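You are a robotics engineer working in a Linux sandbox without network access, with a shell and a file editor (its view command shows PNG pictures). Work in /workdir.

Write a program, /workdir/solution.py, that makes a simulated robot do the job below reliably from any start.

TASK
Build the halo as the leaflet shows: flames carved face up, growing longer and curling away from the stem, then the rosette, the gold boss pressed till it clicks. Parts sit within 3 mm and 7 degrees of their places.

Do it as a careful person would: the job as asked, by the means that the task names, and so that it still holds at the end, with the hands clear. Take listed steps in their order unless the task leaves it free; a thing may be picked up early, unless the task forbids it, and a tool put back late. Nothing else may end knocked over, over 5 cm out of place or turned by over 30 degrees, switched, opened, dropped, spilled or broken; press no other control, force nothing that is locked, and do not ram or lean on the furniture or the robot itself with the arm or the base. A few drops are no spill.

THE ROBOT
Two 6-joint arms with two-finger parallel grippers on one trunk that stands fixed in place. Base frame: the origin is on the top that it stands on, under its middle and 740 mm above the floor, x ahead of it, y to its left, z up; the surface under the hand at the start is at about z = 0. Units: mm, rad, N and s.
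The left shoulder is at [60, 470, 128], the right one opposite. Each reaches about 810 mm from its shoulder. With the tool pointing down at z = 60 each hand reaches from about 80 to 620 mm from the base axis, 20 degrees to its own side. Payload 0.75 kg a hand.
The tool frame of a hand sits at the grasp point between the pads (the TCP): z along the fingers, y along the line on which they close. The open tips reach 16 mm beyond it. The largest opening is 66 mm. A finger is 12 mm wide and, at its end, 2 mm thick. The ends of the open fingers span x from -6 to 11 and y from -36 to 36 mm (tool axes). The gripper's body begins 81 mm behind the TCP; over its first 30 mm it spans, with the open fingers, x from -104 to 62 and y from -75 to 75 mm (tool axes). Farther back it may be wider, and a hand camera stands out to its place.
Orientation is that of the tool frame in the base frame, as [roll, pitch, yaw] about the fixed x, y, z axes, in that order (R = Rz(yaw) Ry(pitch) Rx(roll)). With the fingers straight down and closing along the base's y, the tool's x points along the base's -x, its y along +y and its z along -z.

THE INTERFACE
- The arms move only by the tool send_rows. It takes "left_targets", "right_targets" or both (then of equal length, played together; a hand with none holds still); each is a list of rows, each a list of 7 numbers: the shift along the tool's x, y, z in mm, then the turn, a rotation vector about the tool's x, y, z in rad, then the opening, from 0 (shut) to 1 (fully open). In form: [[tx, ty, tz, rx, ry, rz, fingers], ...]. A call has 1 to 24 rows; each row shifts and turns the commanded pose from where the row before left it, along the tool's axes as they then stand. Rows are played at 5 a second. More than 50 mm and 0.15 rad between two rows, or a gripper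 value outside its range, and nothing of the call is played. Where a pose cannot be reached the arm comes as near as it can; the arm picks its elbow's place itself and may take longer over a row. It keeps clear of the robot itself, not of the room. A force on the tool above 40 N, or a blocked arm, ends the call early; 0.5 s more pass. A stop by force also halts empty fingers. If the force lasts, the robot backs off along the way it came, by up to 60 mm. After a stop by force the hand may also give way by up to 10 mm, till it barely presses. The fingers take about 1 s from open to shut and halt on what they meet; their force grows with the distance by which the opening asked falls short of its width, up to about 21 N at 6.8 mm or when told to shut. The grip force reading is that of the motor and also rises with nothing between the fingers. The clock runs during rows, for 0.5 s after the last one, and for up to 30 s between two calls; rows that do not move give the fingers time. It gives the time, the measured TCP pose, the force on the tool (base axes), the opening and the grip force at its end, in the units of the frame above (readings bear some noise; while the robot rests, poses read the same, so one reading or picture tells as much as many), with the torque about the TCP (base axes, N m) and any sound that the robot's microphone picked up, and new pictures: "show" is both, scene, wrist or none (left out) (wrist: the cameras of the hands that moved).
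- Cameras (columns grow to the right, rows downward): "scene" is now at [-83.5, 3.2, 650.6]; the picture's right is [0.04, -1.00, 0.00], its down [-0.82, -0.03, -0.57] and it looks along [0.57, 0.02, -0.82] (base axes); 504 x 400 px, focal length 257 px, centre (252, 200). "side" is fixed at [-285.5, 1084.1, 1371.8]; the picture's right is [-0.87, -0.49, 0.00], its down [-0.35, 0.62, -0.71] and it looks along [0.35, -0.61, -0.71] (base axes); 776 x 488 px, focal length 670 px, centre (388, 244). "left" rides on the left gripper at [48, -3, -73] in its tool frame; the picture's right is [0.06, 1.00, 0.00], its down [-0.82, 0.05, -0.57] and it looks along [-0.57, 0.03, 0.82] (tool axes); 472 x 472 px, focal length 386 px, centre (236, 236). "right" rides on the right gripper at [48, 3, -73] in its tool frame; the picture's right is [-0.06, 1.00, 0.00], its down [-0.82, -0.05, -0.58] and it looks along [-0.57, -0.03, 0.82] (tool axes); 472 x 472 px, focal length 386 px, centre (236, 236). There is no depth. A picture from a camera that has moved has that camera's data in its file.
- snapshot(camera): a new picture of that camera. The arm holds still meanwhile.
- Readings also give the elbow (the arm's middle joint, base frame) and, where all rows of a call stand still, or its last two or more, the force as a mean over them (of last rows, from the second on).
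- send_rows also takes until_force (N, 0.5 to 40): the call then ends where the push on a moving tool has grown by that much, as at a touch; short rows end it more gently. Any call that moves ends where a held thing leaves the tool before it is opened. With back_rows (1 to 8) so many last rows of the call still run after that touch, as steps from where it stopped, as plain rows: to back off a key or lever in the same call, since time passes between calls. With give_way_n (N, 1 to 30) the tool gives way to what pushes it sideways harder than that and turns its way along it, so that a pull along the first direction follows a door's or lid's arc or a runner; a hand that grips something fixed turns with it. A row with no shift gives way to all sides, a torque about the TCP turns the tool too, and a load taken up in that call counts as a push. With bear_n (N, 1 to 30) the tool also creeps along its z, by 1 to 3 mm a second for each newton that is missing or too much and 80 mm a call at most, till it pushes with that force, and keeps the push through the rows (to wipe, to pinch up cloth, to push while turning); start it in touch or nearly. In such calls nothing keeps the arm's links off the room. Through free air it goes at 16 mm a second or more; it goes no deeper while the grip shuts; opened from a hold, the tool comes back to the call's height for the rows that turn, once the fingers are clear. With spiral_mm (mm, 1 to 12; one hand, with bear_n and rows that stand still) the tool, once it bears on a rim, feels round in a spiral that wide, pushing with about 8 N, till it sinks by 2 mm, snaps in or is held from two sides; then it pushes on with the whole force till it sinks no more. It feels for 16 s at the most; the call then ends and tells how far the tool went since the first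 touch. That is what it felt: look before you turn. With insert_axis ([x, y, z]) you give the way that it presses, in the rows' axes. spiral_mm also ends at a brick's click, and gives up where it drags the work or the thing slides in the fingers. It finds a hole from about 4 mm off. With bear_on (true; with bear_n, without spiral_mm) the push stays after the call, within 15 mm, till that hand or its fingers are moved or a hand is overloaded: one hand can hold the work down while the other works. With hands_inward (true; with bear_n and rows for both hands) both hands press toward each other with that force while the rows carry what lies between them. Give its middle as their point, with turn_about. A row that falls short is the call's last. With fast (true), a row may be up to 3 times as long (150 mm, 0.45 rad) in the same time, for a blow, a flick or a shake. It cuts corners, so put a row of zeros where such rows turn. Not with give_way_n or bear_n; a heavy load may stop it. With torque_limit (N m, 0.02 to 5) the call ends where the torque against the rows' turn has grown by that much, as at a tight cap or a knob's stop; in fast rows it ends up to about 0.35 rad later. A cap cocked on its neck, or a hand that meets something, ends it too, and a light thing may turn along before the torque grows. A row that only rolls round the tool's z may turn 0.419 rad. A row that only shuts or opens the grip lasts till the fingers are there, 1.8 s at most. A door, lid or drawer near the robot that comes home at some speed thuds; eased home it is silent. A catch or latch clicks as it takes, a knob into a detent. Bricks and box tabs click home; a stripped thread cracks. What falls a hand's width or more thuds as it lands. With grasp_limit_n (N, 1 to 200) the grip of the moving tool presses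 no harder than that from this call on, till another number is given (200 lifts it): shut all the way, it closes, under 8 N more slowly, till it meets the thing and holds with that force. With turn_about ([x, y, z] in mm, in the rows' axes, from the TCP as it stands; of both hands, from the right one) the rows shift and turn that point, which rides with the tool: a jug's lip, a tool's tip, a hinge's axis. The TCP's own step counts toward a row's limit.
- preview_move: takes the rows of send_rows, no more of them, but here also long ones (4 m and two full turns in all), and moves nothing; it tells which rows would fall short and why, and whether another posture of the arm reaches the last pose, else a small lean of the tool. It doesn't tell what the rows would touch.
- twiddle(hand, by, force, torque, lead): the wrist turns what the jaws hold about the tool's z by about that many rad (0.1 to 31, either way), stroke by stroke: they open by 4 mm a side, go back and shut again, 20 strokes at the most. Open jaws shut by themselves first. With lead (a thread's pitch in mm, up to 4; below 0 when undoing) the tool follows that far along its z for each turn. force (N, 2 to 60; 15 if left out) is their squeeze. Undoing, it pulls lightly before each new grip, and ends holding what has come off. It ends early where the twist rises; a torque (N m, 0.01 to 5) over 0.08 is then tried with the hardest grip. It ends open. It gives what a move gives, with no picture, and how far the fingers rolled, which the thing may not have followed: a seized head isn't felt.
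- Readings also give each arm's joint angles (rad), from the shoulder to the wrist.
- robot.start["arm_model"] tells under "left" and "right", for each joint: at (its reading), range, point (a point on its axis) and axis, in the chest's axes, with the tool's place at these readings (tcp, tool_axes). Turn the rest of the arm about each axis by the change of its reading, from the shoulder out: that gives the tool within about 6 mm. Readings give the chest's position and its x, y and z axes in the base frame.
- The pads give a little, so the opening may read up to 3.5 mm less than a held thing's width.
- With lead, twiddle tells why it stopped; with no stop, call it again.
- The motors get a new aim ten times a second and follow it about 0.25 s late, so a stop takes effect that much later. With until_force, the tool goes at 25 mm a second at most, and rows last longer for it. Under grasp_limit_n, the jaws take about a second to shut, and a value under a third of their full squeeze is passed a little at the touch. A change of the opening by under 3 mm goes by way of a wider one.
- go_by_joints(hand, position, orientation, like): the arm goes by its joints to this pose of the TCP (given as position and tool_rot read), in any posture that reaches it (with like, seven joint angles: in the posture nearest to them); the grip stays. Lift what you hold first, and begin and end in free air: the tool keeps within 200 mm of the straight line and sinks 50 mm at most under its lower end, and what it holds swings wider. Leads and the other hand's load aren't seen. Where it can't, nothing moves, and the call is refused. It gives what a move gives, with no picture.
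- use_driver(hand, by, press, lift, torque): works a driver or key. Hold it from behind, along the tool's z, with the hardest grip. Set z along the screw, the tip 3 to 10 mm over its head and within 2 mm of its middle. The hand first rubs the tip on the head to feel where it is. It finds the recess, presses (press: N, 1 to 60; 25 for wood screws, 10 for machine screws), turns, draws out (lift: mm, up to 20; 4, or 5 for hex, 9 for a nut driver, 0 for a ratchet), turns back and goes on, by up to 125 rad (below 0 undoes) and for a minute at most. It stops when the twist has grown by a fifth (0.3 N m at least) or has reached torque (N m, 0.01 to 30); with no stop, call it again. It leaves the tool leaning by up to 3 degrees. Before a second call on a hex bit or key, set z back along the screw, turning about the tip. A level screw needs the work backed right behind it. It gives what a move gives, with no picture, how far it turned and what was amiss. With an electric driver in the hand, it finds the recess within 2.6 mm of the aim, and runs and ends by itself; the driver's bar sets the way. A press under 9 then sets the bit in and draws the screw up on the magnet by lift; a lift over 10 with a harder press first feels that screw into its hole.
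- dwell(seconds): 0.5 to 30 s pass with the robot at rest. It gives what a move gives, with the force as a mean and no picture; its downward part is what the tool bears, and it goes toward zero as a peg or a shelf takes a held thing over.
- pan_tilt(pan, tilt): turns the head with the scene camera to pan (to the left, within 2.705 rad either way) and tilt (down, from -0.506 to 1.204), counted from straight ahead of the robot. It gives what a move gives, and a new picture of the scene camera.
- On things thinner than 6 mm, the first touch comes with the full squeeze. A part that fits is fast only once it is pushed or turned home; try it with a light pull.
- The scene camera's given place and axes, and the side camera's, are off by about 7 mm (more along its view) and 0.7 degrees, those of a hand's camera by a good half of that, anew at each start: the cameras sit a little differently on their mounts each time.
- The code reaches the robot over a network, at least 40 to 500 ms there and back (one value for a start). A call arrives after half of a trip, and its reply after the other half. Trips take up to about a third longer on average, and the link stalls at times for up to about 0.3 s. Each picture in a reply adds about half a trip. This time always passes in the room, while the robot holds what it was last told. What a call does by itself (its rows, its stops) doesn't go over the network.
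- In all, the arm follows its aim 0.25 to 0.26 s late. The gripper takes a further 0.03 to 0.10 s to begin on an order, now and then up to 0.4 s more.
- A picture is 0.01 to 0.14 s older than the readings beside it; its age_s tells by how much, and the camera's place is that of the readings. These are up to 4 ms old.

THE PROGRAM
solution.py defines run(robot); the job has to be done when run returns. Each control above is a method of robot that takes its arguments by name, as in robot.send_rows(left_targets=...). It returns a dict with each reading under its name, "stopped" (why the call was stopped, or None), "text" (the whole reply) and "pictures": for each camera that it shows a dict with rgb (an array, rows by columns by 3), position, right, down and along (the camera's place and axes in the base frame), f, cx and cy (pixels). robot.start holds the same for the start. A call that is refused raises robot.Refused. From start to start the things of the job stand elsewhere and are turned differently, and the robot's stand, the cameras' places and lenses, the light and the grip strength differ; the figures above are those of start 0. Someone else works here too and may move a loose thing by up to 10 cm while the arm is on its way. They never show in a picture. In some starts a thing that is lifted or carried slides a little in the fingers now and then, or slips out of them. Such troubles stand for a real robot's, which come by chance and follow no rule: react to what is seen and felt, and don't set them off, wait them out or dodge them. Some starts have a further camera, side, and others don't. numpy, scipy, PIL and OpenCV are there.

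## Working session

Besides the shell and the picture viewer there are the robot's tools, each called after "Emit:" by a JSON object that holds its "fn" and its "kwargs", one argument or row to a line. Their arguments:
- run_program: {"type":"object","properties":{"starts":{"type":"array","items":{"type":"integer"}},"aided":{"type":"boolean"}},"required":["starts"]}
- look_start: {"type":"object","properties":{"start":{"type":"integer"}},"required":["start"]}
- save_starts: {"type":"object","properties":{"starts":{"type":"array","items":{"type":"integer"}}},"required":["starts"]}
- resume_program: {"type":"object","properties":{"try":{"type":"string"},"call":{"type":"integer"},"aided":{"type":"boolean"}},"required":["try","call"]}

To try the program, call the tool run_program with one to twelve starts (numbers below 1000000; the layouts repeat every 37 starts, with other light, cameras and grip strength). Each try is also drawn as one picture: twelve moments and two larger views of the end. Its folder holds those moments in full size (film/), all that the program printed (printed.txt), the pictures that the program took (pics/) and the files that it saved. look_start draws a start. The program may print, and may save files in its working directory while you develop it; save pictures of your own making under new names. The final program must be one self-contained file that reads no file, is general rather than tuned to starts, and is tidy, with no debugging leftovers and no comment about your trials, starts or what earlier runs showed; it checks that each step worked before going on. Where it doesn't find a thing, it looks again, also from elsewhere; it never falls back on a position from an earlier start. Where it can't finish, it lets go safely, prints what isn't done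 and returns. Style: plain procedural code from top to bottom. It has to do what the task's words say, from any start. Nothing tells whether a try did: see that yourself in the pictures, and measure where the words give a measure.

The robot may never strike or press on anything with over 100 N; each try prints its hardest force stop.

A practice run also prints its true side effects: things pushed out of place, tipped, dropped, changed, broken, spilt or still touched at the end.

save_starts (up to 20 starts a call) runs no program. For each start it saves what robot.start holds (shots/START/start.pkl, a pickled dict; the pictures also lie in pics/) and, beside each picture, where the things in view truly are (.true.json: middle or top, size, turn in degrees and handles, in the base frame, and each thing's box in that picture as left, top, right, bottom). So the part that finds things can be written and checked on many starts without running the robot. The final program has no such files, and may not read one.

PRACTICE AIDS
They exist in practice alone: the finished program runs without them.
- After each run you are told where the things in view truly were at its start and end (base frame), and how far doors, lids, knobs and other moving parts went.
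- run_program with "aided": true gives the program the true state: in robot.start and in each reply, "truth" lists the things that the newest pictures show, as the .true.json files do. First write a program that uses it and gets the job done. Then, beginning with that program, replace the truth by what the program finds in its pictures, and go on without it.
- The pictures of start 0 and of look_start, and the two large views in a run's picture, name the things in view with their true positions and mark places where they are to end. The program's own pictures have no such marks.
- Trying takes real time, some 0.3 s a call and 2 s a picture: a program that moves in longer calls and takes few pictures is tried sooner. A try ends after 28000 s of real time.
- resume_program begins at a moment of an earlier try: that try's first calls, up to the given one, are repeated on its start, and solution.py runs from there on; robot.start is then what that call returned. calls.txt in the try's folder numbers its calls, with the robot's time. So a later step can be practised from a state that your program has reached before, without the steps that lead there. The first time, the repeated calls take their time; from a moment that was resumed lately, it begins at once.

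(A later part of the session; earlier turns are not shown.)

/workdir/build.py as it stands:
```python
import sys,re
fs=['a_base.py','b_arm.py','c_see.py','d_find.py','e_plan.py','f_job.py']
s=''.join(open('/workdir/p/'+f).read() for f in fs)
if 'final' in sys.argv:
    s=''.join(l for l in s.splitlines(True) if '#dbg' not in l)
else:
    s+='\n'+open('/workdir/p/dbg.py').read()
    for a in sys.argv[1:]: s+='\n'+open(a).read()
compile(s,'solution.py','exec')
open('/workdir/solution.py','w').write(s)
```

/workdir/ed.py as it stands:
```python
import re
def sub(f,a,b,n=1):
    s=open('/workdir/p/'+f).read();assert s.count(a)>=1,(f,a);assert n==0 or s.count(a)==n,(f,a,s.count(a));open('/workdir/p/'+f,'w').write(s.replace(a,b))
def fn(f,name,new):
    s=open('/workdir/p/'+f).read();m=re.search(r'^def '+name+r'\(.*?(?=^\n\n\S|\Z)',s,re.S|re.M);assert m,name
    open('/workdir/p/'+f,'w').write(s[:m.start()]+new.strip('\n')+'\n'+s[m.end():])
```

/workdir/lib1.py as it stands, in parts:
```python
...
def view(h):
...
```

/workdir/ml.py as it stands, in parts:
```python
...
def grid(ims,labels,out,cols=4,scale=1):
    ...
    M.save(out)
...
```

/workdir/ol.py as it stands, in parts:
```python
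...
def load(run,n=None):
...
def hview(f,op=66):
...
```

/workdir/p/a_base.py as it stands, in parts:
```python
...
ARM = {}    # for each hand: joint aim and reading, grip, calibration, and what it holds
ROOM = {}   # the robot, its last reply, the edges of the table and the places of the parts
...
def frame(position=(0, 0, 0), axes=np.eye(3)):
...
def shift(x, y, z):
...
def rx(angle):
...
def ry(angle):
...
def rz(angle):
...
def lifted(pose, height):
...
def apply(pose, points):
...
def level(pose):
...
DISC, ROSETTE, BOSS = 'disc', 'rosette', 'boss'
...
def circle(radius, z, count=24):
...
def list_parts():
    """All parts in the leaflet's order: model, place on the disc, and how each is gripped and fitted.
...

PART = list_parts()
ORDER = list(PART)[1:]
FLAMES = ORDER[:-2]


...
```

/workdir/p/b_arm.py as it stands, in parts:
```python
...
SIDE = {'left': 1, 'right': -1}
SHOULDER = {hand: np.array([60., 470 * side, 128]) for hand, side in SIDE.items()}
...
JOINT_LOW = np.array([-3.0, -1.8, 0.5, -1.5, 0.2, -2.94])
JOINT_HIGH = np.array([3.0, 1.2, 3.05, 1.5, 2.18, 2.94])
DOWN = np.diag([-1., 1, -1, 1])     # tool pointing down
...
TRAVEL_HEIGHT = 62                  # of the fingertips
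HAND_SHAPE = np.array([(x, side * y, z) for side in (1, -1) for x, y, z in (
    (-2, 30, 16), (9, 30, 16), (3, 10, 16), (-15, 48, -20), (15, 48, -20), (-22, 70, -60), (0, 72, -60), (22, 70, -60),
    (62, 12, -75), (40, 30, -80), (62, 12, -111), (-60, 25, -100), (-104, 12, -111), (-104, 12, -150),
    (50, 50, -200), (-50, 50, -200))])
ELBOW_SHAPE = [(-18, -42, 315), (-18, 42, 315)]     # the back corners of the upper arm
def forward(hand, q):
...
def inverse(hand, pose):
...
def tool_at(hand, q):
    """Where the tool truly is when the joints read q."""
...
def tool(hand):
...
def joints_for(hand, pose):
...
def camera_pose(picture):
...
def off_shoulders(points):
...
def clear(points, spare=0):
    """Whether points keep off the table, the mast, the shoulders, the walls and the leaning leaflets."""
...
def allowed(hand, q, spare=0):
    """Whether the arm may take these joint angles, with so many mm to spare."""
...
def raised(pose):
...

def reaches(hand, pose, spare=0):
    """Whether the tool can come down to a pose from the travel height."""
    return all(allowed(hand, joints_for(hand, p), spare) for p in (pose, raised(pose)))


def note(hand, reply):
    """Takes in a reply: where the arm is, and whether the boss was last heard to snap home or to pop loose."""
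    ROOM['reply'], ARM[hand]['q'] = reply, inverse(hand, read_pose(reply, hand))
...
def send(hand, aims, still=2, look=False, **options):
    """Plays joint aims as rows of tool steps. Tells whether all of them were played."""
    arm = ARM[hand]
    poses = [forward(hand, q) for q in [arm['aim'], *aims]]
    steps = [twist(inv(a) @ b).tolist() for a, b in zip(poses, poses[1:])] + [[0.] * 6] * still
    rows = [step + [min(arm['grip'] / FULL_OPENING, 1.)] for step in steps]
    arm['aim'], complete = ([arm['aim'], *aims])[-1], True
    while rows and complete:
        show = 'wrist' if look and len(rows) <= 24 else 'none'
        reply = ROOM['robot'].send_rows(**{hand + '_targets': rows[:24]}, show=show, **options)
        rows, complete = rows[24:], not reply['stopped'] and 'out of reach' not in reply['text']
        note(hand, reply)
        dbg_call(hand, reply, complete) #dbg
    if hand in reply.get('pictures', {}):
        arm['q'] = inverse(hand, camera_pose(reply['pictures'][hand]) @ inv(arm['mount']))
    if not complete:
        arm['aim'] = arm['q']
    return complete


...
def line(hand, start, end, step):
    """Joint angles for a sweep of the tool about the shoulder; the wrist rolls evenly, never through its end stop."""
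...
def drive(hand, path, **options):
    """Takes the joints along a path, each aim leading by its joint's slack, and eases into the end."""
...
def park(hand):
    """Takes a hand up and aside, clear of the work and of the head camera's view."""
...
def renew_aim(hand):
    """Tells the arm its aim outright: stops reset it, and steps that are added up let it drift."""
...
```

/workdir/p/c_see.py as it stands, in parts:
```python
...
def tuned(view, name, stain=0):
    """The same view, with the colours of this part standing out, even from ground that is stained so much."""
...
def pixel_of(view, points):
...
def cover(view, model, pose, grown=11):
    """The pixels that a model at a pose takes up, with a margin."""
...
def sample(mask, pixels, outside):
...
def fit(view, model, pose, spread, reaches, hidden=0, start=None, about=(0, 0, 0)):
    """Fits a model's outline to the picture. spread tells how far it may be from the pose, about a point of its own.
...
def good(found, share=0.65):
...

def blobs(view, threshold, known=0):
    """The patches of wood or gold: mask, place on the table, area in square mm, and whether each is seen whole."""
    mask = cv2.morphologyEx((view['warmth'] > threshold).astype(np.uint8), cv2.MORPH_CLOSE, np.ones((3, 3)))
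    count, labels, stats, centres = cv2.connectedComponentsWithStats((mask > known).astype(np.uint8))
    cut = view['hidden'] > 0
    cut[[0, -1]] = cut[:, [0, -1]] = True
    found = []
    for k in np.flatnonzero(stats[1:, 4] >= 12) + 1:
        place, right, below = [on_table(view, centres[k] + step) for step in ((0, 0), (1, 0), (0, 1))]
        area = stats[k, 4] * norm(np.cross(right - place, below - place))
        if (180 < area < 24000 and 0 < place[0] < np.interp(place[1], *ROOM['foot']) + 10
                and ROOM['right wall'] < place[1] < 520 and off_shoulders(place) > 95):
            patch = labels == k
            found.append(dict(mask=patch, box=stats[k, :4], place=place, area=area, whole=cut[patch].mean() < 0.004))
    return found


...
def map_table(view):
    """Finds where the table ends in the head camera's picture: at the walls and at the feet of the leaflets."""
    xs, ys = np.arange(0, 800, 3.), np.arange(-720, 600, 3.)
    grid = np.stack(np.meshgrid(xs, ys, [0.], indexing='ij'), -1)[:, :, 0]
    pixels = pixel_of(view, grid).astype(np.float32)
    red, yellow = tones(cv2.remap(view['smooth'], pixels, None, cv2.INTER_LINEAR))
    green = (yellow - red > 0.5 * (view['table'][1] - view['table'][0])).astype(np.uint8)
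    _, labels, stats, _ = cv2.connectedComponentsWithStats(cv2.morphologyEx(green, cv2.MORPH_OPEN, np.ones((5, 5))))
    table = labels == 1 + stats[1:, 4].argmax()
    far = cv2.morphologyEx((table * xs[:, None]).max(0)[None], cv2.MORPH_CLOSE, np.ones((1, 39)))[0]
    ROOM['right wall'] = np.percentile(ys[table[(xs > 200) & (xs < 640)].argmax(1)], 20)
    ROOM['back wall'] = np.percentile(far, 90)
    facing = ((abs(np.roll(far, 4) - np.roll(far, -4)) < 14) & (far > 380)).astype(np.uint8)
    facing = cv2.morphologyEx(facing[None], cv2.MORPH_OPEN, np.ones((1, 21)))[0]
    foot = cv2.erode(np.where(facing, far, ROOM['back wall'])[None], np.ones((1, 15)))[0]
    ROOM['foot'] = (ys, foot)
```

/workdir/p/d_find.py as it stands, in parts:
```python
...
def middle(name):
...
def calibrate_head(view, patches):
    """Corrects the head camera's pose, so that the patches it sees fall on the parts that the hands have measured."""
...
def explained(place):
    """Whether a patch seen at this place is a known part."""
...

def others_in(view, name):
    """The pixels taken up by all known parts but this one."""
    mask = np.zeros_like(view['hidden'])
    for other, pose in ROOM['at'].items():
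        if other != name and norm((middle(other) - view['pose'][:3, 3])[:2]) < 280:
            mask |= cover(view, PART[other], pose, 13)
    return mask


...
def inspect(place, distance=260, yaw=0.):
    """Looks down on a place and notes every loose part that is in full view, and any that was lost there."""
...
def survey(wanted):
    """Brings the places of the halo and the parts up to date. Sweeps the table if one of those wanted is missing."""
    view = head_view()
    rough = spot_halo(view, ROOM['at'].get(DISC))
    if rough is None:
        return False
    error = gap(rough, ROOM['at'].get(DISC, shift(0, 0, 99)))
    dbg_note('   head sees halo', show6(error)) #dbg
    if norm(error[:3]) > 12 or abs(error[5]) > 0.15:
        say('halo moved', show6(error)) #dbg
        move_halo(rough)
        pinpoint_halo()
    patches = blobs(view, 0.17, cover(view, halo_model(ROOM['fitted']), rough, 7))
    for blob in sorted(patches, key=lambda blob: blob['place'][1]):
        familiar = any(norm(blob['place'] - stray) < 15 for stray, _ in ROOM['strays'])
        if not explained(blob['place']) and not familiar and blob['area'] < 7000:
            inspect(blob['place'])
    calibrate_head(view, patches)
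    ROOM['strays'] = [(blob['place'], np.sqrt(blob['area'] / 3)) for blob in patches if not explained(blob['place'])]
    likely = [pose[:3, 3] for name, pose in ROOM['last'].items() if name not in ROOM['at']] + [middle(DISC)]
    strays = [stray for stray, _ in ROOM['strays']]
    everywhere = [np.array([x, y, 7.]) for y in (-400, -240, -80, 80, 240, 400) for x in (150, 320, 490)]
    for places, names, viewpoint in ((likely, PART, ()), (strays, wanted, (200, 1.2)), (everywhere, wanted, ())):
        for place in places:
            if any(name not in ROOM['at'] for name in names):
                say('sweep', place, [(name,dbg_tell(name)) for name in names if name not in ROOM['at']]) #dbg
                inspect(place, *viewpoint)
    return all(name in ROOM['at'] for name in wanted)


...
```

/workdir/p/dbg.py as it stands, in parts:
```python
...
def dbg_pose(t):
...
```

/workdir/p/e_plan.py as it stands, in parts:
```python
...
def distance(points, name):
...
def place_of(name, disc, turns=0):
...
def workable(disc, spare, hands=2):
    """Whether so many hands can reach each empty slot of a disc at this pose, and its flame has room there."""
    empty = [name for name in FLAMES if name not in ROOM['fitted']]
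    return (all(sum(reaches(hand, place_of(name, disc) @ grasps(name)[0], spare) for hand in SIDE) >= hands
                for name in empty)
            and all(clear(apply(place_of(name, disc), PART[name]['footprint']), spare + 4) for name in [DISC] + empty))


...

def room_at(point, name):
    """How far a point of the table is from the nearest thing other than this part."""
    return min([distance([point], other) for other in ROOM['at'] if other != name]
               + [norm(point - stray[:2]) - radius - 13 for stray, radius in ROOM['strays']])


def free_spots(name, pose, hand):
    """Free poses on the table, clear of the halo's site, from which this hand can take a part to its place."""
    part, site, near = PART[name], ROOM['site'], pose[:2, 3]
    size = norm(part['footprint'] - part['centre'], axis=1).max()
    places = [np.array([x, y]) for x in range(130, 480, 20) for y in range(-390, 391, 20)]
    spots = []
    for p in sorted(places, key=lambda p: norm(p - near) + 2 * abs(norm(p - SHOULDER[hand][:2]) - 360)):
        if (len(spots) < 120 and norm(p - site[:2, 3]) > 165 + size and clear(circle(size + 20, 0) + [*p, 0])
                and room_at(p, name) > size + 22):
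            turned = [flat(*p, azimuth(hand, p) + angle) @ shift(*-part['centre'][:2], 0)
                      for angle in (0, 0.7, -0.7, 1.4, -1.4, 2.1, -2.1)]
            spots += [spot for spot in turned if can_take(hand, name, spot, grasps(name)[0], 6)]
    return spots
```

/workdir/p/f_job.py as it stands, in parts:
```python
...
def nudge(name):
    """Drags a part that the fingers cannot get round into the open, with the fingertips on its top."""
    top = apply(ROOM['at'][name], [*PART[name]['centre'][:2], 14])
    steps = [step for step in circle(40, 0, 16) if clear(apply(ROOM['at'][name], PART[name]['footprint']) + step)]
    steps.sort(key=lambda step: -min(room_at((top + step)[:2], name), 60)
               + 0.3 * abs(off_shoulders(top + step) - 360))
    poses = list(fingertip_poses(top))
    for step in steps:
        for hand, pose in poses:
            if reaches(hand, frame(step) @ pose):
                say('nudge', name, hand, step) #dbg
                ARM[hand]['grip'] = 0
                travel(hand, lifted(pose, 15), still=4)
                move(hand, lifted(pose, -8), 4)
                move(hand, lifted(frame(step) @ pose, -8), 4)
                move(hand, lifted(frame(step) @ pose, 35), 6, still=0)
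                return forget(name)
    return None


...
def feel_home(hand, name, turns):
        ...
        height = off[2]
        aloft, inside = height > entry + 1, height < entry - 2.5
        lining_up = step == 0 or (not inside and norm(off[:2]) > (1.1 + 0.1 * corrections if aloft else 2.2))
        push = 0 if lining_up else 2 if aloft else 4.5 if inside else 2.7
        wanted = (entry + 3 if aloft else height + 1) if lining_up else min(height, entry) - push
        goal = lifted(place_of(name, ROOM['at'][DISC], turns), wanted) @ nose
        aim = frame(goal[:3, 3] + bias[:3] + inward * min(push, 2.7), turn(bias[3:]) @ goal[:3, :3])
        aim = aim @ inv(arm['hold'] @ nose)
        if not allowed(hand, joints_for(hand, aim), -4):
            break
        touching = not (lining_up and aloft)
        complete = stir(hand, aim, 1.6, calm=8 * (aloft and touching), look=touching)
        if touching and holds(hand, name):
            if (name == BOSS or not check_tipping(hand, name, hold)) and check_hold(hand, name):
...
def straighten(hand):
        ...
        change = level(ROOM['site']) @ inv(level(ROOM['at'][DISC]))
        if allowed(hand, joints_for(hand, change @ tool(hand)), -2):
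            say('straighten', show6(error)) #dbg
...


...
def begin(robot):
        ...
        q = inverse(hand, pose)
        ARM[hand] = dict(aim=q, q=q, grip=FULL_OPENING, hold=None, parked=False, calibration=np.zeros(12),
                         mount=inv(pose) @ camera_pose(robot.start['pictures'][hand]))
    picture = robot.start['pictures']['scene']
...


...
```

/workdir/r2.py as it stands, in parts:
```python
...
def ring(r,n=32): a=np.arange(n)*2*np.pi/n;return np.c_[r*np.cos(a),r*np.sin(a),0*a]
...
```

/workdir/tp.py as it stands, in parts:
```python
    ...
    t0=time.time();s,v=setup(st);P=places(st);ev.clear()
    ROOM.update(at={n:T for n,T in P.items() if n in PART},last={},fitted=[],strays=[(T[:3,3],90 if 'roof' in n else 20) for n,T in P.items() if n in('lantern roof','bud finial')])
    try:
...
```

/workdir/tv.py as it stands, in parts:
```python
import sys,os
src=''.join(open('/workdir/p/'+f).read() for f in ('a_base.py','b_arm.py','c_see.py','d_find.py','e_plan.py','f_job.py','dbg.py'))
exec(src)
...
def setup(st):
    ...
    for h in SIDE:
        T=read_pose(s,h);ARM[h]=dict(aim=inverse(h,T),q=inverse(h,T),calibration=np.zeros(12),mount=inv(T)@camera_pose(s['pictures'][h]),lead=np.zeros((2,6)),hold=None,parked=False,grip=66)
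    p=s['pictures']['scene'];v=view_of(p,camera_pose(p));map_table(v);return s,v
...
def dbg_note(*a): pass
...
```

```bash
cd /workdir; cat > /tmp/e.py <<'E'
from ed import *
fn('b_arm.py','clear','''
def clearance(points):
    """How far points keep off the mast, the shoulders, the walls and the leaning leaflets; all must be above ground."""
    x, y, z = points.T
    mast = np.hypot(x + 0.3 * np.maximum(z - 95, 0), y) - np.interp(z, (20, 40), (54, 32))
    shoulder = off_shoulders(points) - np.interp(z, (100, 135), (101, 62))
    behind = np.minimum(np.interp(y, *ROOM['foot']) + 0.5 * z, ROOM['back wall']) - x - 8
    return min(mast.min(), shoulder.min(), behind.min(), y.min() - ROOM['right wall'] - 8, 10 * (z.min() + 9))
''')
fn('b_arm.py','allowed','''
def leeway(hand, q):
    """How many mm the arm has to spare at these joint angles; below zero where it may not take them."""
    elbow = apply(frame(SHOULDER[hand]) @ rz(q[0]) @ ry(q[1]), ELBOW_SHAPE)
    joints = min((q - JOINT_LOW).min(), (JOINT_HIGH - q).min(), SIDE[hand] * q[0] + 2, 1 - SIDE[hand] * q[0])
    return min(joints / 0.015, elbow[:, 1].min() - ROOM['right wall'], clearance(apply(tool_at(hand, q), HAND_SHAPE)),
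               clearance(apply(forward(hand, q), HAND_SHAPE[6:]) + [0, 0, 4]) + 2)
''')
fn('b_arm.py','reaches','''
def reaches(hand, pose, spare=0):
    """Whether the tool can come down to a pose from the travel height."""
    q = joints_for(hand, pose)
    return (leeway(hand, q) > spare and leeway(hand, joints_for(hand, raised(pose))) > spare
            and all(abs(q - barred).max() > 0.07 for barred in ARM[hand]['barred']))
''')
sub('b_arm.py','''    if not complete:
        arm['aim'] = arm['q']
''','''    if 'out of reach' in reply['text']:
        arm['barred'].append(arm['aim'])
    if not complete:
        arm['aim'] = arm['q']
''')
fn('b_arm.py','travel','''
def drawn_in(hand, q):
    """The joint angles with the tool drawn towards the shoulder, if it is far out."""
    pose = forward(hand, q)
    outward = (pose[:3, 3] - SHOULDER[hand]) * [1, 1, 0]
    return inverse(hand, frame(outward * (min(340 / norm(outward), 1) - 1)) @ pose)


def route(hand, start, end, step):
    """The way between two raised poses: straight if that is clear, else the best one over the open table."""
    near, far = drawn_in(hand, start), drawn_in(hand, end)
    routes, costs = [[start, end], [start, near, end], [start, far, end], [start, near, far, end]], []
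    for x, y in ((280, 120), (330, 270)):
        hub = joints_for(hand, shift(x, SIDE[hand] * y, TRAVEL_HEIGHT + 20) @ DOWN)
        turning = [np.r_[hub[:5], start[5]], np.r_[hub[:5], end[5]]]
        routes += [[start, *turning, end], [start, near, *turning, far, end]]
    enough = min(leeway(hand, start), leeway(hand, end), 8) - 1
    for stops in routes:
        path = [q for a, b in zip(stops, stops[1:]) for q in line(hand, a, b, 12)]
        costs.append(sum(max(0, enough - leeway(hand, q)) for q in path) + len(path) / 20)
        if costs[0] < len(path) / 20 + 1 and len(costs) == 1:
            break
    stops = routes[np.argmin(costs)]
    if len(costs) > 1: dbg_note('   route', np.argmin(costs), np.array(costs), round(enough), min(leeway(hand, q) for a, b in zip(stops, stops[1:]) for q in line(hand, a, b, 12)).round(1)) #dbg
    return [q for a, b in zip(stops, stops[1:]) for q in line(hand, a, b, step)]


def travel(hand, pose, **options):
    """Goes up, across and down to a pose, after parking the other hand."""
    arm, other = ARM[hand], 'left' if hand == 'right' else 'right'
    if not ARM[other]['parked']:
        park(other)
    if arm['parked']:
        renew_aim(hand)
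    arm['parked'] = False
    up, over = joints_for(hand, raised(tool(hand))), joints_for(hand, raised(pose))
    path = line(hand, arm['q'], up, 15) + route(hand, up, over, 42 if arm['hold'] is None else 30)
    if raised(pose)[2, 3] > pose[2, 3] + 1:
        path += [over] + line(hand, over, joints_for(hand, pose), 15)
    return drive(hand, path, **options)
''')
sub('e_plan.py',"all(clear(apply(place_of(name, disc), PART[name]['footprint']), spare + 4) for name in [DISC] + empty))","all(clearance(apply(place_of(name, disc), PART[name]['footprint'])) > spare + 4\n                    for name in [DISC] + empty))")
sub('e_plan.py',"""and clear(circle(size + 20, 0) + [*p, 0])
                and room_at(p, name) > size + 22):""","""and room_at(p, name) > size + 22
                and clearance(circle(size + 12, 0) + [*p, 0]) > 0):""")
fn('e_plan.py','room_at','''
def room_at(point, name):
    """How far a point of the table is from the nearest thing other than this part."""
    return min([distance([point], other) for other in ROOM['at'] if other != name]
               + [cdist([point], ROOM['clutter']).min()])
''')
sub('f_job.py',"if clear(apply(ROOM['at'][name], PART[name]['footprint']) + step)]","if clearance(outline + step) > -8]")
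sub('f_job.py',"""    top = apply(ROOM['at'][name], [*PART[name]['centre'][:2], 14])
""","""    top = apply(ROOM['at'][name], [*PART[name]['centre'][:2], 14])
    outline = apply(level(ROOM['at'][name]), PART[name]['footprint'])
""")
sub('f_job.py',"if not allowed(hand, joints_for(hand, aim), -4):","if leeway(hand, joints_for(hand, aim)) < -4:")
sub('f_job.py',"if allowed(hand, joints_for(hand, change @ tool(hand)), -2):","if leeway(hand, joints_for(hand, change @ tool(hand))) > -2:")
sub('f_job.py',"parked=False, calibration=np.zeros(12),\n                         mount","parked=False, barred=[],\n                         calibration=np.zeros(12), mount")
sub('c_see.py',"""    ROOM['foot'] = (ys, foot)
""","""    ROOM['foot'] = (ys, foot)
    ROOM['covered'] = grid[::2, ::2][~table[::2, ::2]]
""")
sub('c_see.py','''"""Finds where the table ends in the head camera's picture: at the walls and at the feet of the leaflets."""''','''"""Finds in the head camera's picture where the table is covered, and where it ends at walls and leaflets."""''')
sub('d_find.py',"""        familiar = any(norm(blob['place'] - stray) < 15 for stray, _ in ROOM['strays'])
        if not explained(blob['place']) and not familiar and blob['area'] < 7000:
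            inspect(blob['place'])
    calibrate_head(view, patches)
    ROOM['strays'] = [(blob['place'], np.sqrt(blob['area'] / 3)) for blob in patches if not explained(blob['place'])]
""","""        familiar = any(norm(blob['place'] - stray) < 15 for stray in ROOM['strays'])
        if not explained(blob['place']) and not familiar and blob['area'] < 7000:
            inspect(blob['place'])
    ROOM['clutter'] = ROOM['covered'][sample(others_in(view, None, 7), pixel_of(view, ROOM['covered']), 0) == 0, :2]
    calibrate_head(view, patches)
    strays = [blob['place'] for blob in patches if not explained(blob['place']) and blob['area'] < 7000]
    ROOM['strays'] += strays
""")
sub('d_find.py',"""    strays = [stray for stray, _ in ROOM['strays']]
""","")
fn('d_find.py','others_in','''
def others_in(view, name, grown=13):
    """The pixels taken up by all known parts but this one."""
    mask = np.zeros_like(view['hidden'])
    for other, pose in ROOM['at'].items():
        if other != name and apply(inv(view['pose']), middle(other))[2] > 30:
            mask |= cover(view, PART[other], pose, grown)
    return mask
''')
E
python3 /tmp/e.py; grep -n "clear(\|allowed(" p/*.py; sed -i "s/hold=None,parked=False,grip=66/hold=None,parked=False,grip=66,barred=[]/" tv.py; python3 - <<'E'
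s=open('/workdir/tp.py').read()
s=s.replace("strays=[(T[:3,3],90 if 'roof' in n else 20) for n,T in P.items() if n in('lantern roof','bud finial')])","strays=[],clutter=np.concatenate([[[999,999]]]+[circle(85 if 'roof' in n else 15,0)[:,:2]+T[:2,3] for n,T in P.items() if n in('lantern roof','bud finial')]))")
open('/workdir/tp.py','w').write(s)
E
python3 build.py;  (python3 tp.py $(seq 0 18) > /tmp/p1.txt 2>&1 &  python3 tp.py $(seq 19 36) > /tmp/p2.txt 2>&1; wait); cat /tmp/p1.txt /tmp/p2.txt | grep "False\|^28\|^35\|^12\|Err" | cut -c1-220
```

```text
6 False 8s 18 ['right med:l>277,199', 'rosette:r>270,-190', 'disc:r>200,0', 'NUDGE right long flame[ 593.6 -269.6    7. ]']
12 True 9s 18 ['left long:l>336,265', 'right lon:r>372,-360', 'disc:r>200,0']
28 True 10s 18 ['disc:r>200,0', 'right lon:r>402,-388', 'right med:l lean8>294,208', 'left tiny:l>322,232', 'boss:l lean11>310,210']
35 True 9s 54 ['left medi:l>282,204', 'disc:r>200,0', 'crown fla:r>420,-293', 'left long:r lean22>372,-199', 'right med:l lean34>277,199', 'right tin:r>292,-197']
```

```bash
cd /workdir; sed -i 's/others_in(view, None, 7)/others_in(view, None, 9)/' p/d_find.py; python3 build.py; cat > /tmp/a.py <<'E'
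from ol import *
from ml import grid
ims=[];labs=[]
CASES=(('031_start12',(241,267,8),215),('031_start31',(324,111,15),200),('029_start20',(414,-49,8),0),('029_start19',(99,153,8),0),('029_start19',(265,132,8),0),('029_start17',(238,-124,10),0),('029_start16',(248,97,15),0))
for run,P,n0 in CASES:
    run='runs/'+run
    sts=sorted(glob.glob(run+'/state*.pkl'));load(run)
    L=open(run+'/log.txt').read()
    out=[]
    for f in sorted(glob.glob(run+'/pics/*_right.png')+glob.glob(run+'/pics/*_left.png'),key=lambda f:int(f.split('/')[-1].split('_')[0])):
        n=int(f.split('/')[-1].split('_')[0])
        if n<n0: continue
        j=json.load(open(f[:-4]+'.json'));T=camera_pose(j);p=apply(inv(T),np.array(P,float))
        if p[2]<50: continue
        px=p[:2]/p[2]*j['f']+236
        if 110<px[0]<360 and 60<px[1]<410:
            tj=f[:-4]+'.true.json'
            out.append((n,f,px,p[2]))
    print(run,P,[(o[0],int(o[3])) for o in out][-12:])
    for n,f,px,d in out[-4:]:
        im=np.array(Image.open(f).convert('RGB'));h=int(55*386/d)
        c=cv2.getRectSubPix(im,(2*h,2*h),(float(px[0]),float(px[1])));ims.append(cv2.resize(c,(220,220),interpolation=cv2.INTER_CUBIC));labs.append(run[5:8]+' '+run[-2:]+' '+f.split('/')[-1])
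    while len(ims)%4: ims.append(np.zeros((220,220,3),np.uint8));labs.append('')
grid(ims,labs,'v/a.png',8,1)
E
python3 /tmp/a.py
```

```text
runs/031_start12 (241, 267, 8) [(225, 193), (254, 132), (259, 250), (260, 244), (266, 192), (287, 259), (291, 267), (297, 245), (303, 193), (324, 259), (327, 267)]
runs/031_start31 (324, 111, 15) [(240, 255), (241, 256), (244, 296), (255, 296), (258, 201), (277, 240), (280, 281), (298, 296), (301, 202), (319, 237), (323, 280)]
runs/029_start20 (414, -49, 8) [(41, 275), (47, 311), (65, 312), (107, 347)]
runs/029_start19 (99, 153, 8) [(370, 205), (384, 205), (387, 171), (388, 170), (389, 169), (390, 164), (391, 161), (393, 193), (452, 248), (527, 112), (530, 118), (536, 240)]
runs/029_start19 (265, 132, 8) [(1062, 114), (1065, 122), (1102, 135), (1109, 115), (1112, 123), (1146, 138), (1153, 115), (1156, 124), (1195, 137), (1202, 117), (1205, 122), (1234, 137)]
runs/029_start17 (238, -124, 10) [(467, 169), (503, 291), (515, 297), (548, 155), (565, 251), (566, 246), (569, 250), (578, 296), (599, 246), (602, 249), (611, 298), (629, 251)]
runs/029_start16 (248, 97, 15) [(626, 135), (642, 135), (645, 156), (649, 245), (650, 271), (653, 285), (656, 245), (673, 236), (684, 272), (687, 285), (690, 245), (706, 235)]
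```

View /workdir/v/a.png

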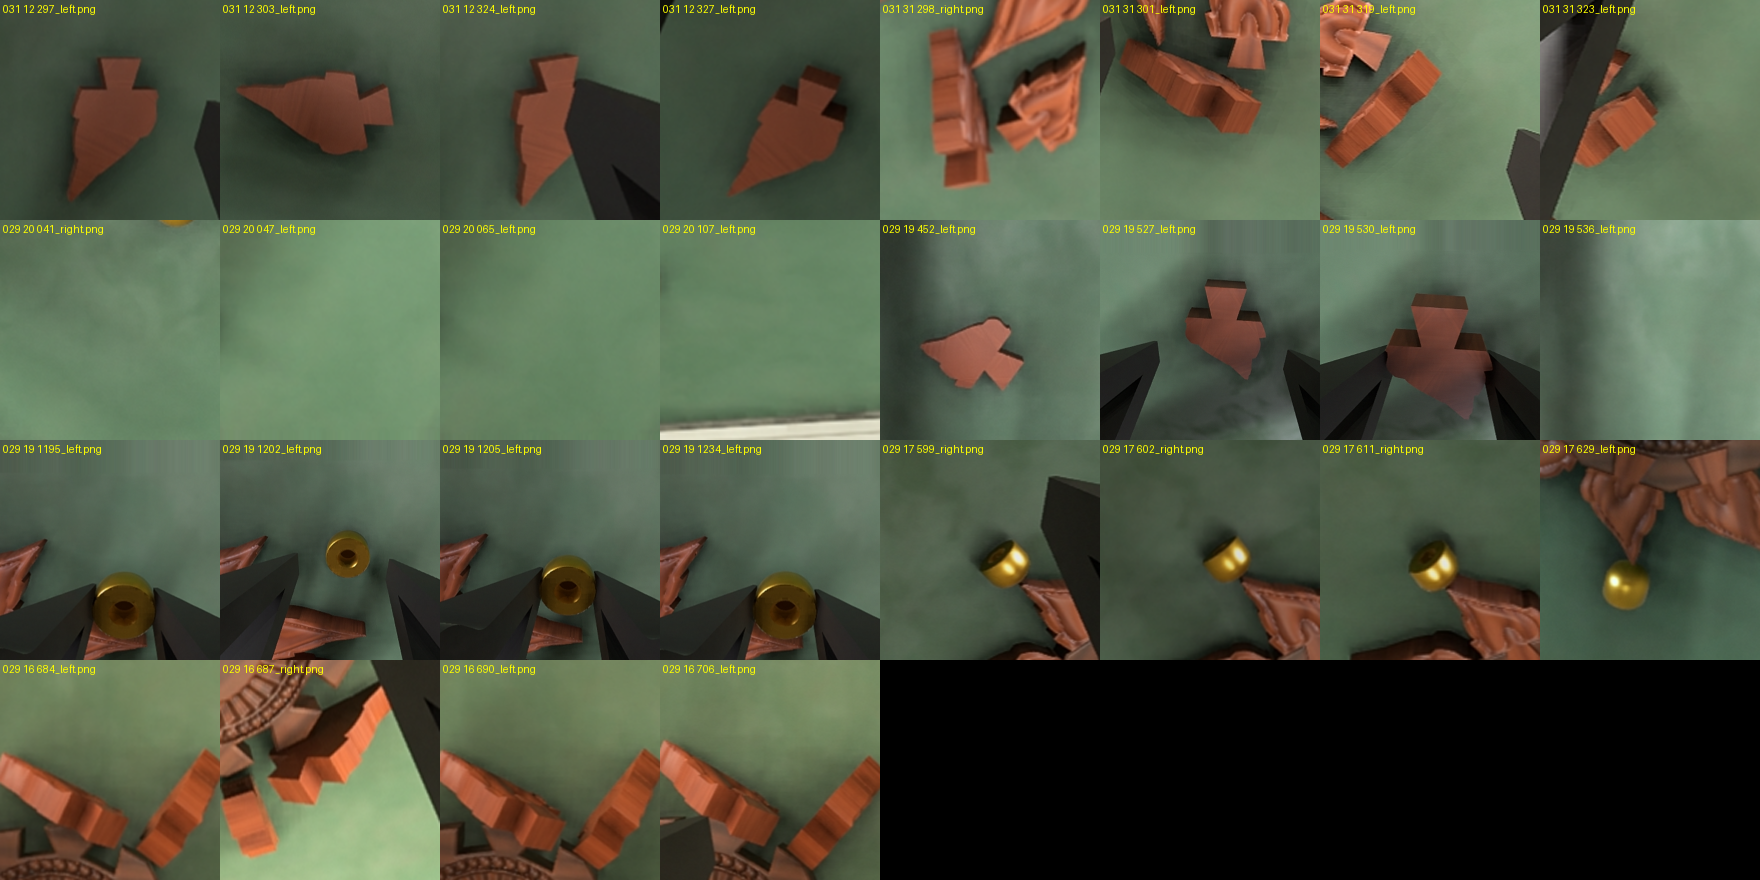

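```bash
cd /workdir; cat > /tmp/e.py <<'E'
from ed import *
sub('a_base.py','''PART = list_parts()
ORDER = list(PART)[1:]
FLAMES = ORDER[:-2]
''','''def tumbled(part, rotation, **traits):
    """A part as it lies on the table after a fall that has turned it so."""
    pose = lifted(rotation, -apply(rotation, part['points'])[:, 2].min())
    points = apply(pose, part['points'])
    return dict(part, solids=[tuple(apply(pose, ring) for ring in solid) for solid in part['solids']], points=points,
                ways=apply(rotation, part['ways']), centre=apply(pose, part['centre']), footprint=points[::7],
                area=0.9 * cv2.contourArea(cv2.convexHull(points[:, :2].astype(np.float32))), **traits)


def list_tumbles(parts):
    """The ways in which a part may lie after a fall. tipping is how far the hand then has to turn it, at the most."""
    forms = {}
    for name, part in parts.items():
        if name != DISC:
            grip = (0, 0, 5) if name == BOSS else (max(part['hinge'][0] - 3, 0), -part['grip'][1], 2.5)
            forms[name + ' face down'] = tumbled(part, rx(np.pi), lies='face down', grip=grip,
                                                 tipping=1.6 if name == BOSS else np.pi)
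        if name == BOSS:
            forms[name + ' on side'] = tumbled(part, ry(np.pi / 2), lies='on side', grip=(1.5, 0, 3.6), turns=1,
                                               tipping=np.pi / 2)
        if name.endswith('flame'):
            hull = cv2.convexHull(part['solids'][0][0][:, :2].astype(np.float32))[:, 0] @ [1, 1j]
            for a, b in zip(hull, np.roll(hull, 1)):
                if 0 < ((part['centre'] @ [1, 1j, 0] - a) / (b - a)).real < 1 and abs(b - a) > 10:
                    forms[f'{name} on edge {len(forms)}'] = tumbled(part, rx(-np.pi / 2) @ rz(-np.angle(b - a)),
                                                                    lies='on edge')
    return forms


PART = {name: dict(part, real=name, lies='face up') for name, part in list_parts().items()}
KIT, ORDER, FLAMES = list(PART), list(PART)[1:], list(PART)[1:-2]
PART.update(list_tumbles(PART))
''')
sub('c_see.py','''def blobs(view, threshold, known=0):''','''def relief(view, name, pose):
    """How strongly the top of a flat part is shaded, per mm: a carved face much more so than a plain back."""
    part = PART[name]
    top = max(part['solids'][0], key=lambda ring: ring[0, 2])
    scale = view['lens'][0] / apply(inv(view['pose']) @ pose, part['centre'])[2]
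    inside = cover(view, dict(solids=[(top, top)]), pose, 1) > view['hidden']
    inside = cv2.distanceTransform(inside.astype(np.uint8), cv2.DIST_L2, 3) > 2 * scale + 1
    shade = cv2.GaussianBlur(np.log(view['image'].sum(2) + 40), (0, 0), 0.6 * scale)
    return scale * np.median(np.hypot(*np.gradient(shade))[inside]) if inside.sum() > 50 else 0.02


def blobs(view, threshold, known=0):''')
E
python3 /tmp/e.py; python3 build.py; cat > /tmp/a.py <<'E'
from ol import *
import re
for n,p in PART.items():
    if 'left' in n or 'boss' in n or 'crown' in n or 'ros' in n: print(n,p['centre'],int(p['area']),p['points'].max(0))
def tp(t): return dbg_pose(t)
R=[]
for run in sorted(glob.glob('runs/03[01]_*')+glob.glob('runs/028_*')):
    if not glob.glob(run+'/state*.pkl'): continue
    load(run,0);at=dict(ROOM['at']);st=run.split('start')[1]
    for n in ARM: ARM[n]['hold']=None
    fs=sorted(glob.glob(run+'/pics/*_right.png')+glob.glob(run+'/pics/*_left.png'),key=lambda f:int(f.split('/')[-1].split('_')[0]))
    vals=[]
    for f in [f for f in fs if 36<int(f.split('/')[-1].split('_')[0])<62]:
        v=hview(f)
        for n in ORDER[:-1]:
            if n not in at: continue
            px=pixel_of(v,apply(at[n],PART[n]['centre']))
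            if not(60<px[0]<410 and 60<px[1]<410): continue
            tv=tuned(v,n);r=fit(tv,PART[n],at[n],(4,4,3,.02,.02,.1),(6,4,3,2))
            if good(r,.8) and r['count']>100: vals.append((relief(v,n,r['pose']),n,f))
    R+=vals;print(run,len(vals),'min %.3f'%min(vals)[0],min(vals)[1],'med %.3f'%np.median([v[0] for v in vals]),flush=True)
pickle.dump(R,open('/tmp/R.pkl','wb'))
E
python3 /tmp/a.py
```

```text
crown flame [25.  0.  7.] 2197 [80.2 20.4 16. ]
left long flame [20.1 -4.1  7. ] 1838 [67.3 18.7 16. ]
left medium flame [15.6 -3.6  7. ] 1536 [54.9 18.4 16. ]
left short flame [11.9 -3.   7. ] 1304 [44.3 18.7 16. ]
left tiny flame [ 7.6 -2.3  7. ] 1016 [33.1 18.9 16. ]
rosette [ 0. -0.  7.] 2077 [27.2 27.2 10.6]
boss [-0. -0.  7.] 379 [11.  11.  16.4]
crown flame face down [25. -0.  9.] 2236 [80.2 20.4 16. ]
crown flame on edge 1 [ 0.   7.  39.1] 564 [20.4 16.  94.4]
crown flame on edge 2 [-23.6   7.   18.7] 1249 [16.4 16.  43.7]
crown flame on edge 3 [23.6  7.  18.7] 1249 [76.  16.  43.7]
left long flame face down [20.1  4.1  9. ] 1947 [67.3 26.  16. ]
left long flame on edge 5 [-4.1  7.  34.2] 616 [18.7 16.  81.5]
left long flame on edge 6 [-20.3   7.   17.6] 1139 [14.9 16.  39.5]
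left long flame on edge 7 [17.3  7.  17.6] 1130 [66.7 16.  44.9]
left medium flame face down [15.6  3.6  9. ] 1638 [54.9 22.4 16. ]
left medium flame on edge 13 [-3.6  7.  29.8] 565 [18.4 16.  69. ]
left medium flame on edge 14 [-15.7   7.   17.6] 946 [14.4 16.  39.6]
left medium flame on edge 15 [13.3  7.  16.8] 953 [53.6 16.  42.4]
left short flame face down [11.9  3.   9. ] 1413 [44.3 21.3 16. ]
left short flame on edge 21 [ 8.6  7.  24. ] 629 [28.8 16.  54.5]
left short flame on edge 22 [-3.  7. 26.] 555 [18.7 16.  58.4]
left short flame on edge 23 [-11.7   7.   18.1] 784 [14.7 16.  40.5]
left short flame on edge 24 [ 9.9  7.  16. ] 805 [42.8 16.  40.1]
left tiny flame face down [7.6 2.3 9. ] 1128 [33.1 21.  16. ]
left tiny flame on edge 31 [ 5.3  7.  21.1] 530 [21.4 16.  45. ]
left tiny flame on edge 32 [-2.3  7.  21.8] 553 [18.9 16.  47.2]
left tiny flame on edge 33 [-7.7  7.  17.4] 722 [16.9 16.  36.3]
left tiny flame on edge 34 [-6.9  7.  18.1] 617 [15.9 16.  40. ]
left tiny flame on edge 35 [ 6.2  7.  14.7] 640 [31.  16.  36.6]
rosette face down [ 0.  -0.   3.6] 1970 [27.2 27.2 10.6]
boss face down [-0.  -0.   9.4] 340 [11.  11.  16.4]
boss on side [ 7. -0. 11.] 294 [16.4 11.  22. ]
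runs/028_start1 9 min 0.053 left long flame med 0.066
runs/028_start10 15 min 0.045 left medium flame med 0.063
runs/028_start13 11 min 0.049 left long flame med 0.066
runs/028_start14 17 min 0.063 right short flame med 0.086
runs/028_start15 14 min 0.044 right medium flame med 0.077
runs/028_start2 13 min 0.062 left medium flame med 0.073
runs/028_start4 9 min 0.043 left long flame med 0.053
runs/028_start7 11 min 0.051 left tiny flame med 0.062
runs/028_start8 15 min 0.044 right medium flame med 0.064
runs/028_start9 11 min 0.048 left medium flame med 0.057
runs/030_start12 12 min 0.031 right medium flame med 0.058
runs/030_start14 16 min 0.061 right short flame med 0.092
runs/030_start18 13 min 0.060 left long flame med 0.076
runs/030_start20 12 min 0.031 right short flame med 0.070
runs/030_start21 12 min 0.057 left medium flame med 0.067
runs/030_start25 15 min 0.049 right medium flame med 0.066
runs/030_start27 11 min 0.062 left medium flame med 0.105
runs/030_start29 16 min 0.071 right medium flame med 0.091
runs/030_start3 2 min 0.047 rosette med 0.050
runs/030_start30 11 min 0.049 right medium flame med 0.058
runs/031_start12 2 min 0.037 left medium flame med 0.042
runs/031_start16 11 min 0.040 right short flame med 0.067
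runs/031_start17 12 min 0.041 left long flame med 0.058
runs/031_start19 7 min 0.036 right long flame med 0.051
runs/031_start26 7 min 0.077 rosette med 0.084
runs/031_start28 13 min 0.075 left tiny flame med 0.086
runs/031_start31 18 min 0.053 rosette med 0.058
runs/031_start33 12 min 0.047 right medium flame med 0.060
runs/031_start34 12 min 0.062 left tiny flame med 0.073
runs/031_start35 14 min 0.027 right short flame med 0.061
runs/031_start36 17 min 0.045 right tiny flame med 0.059
runs/031_start6 10 min 0.056 right long flame med 0.064
```

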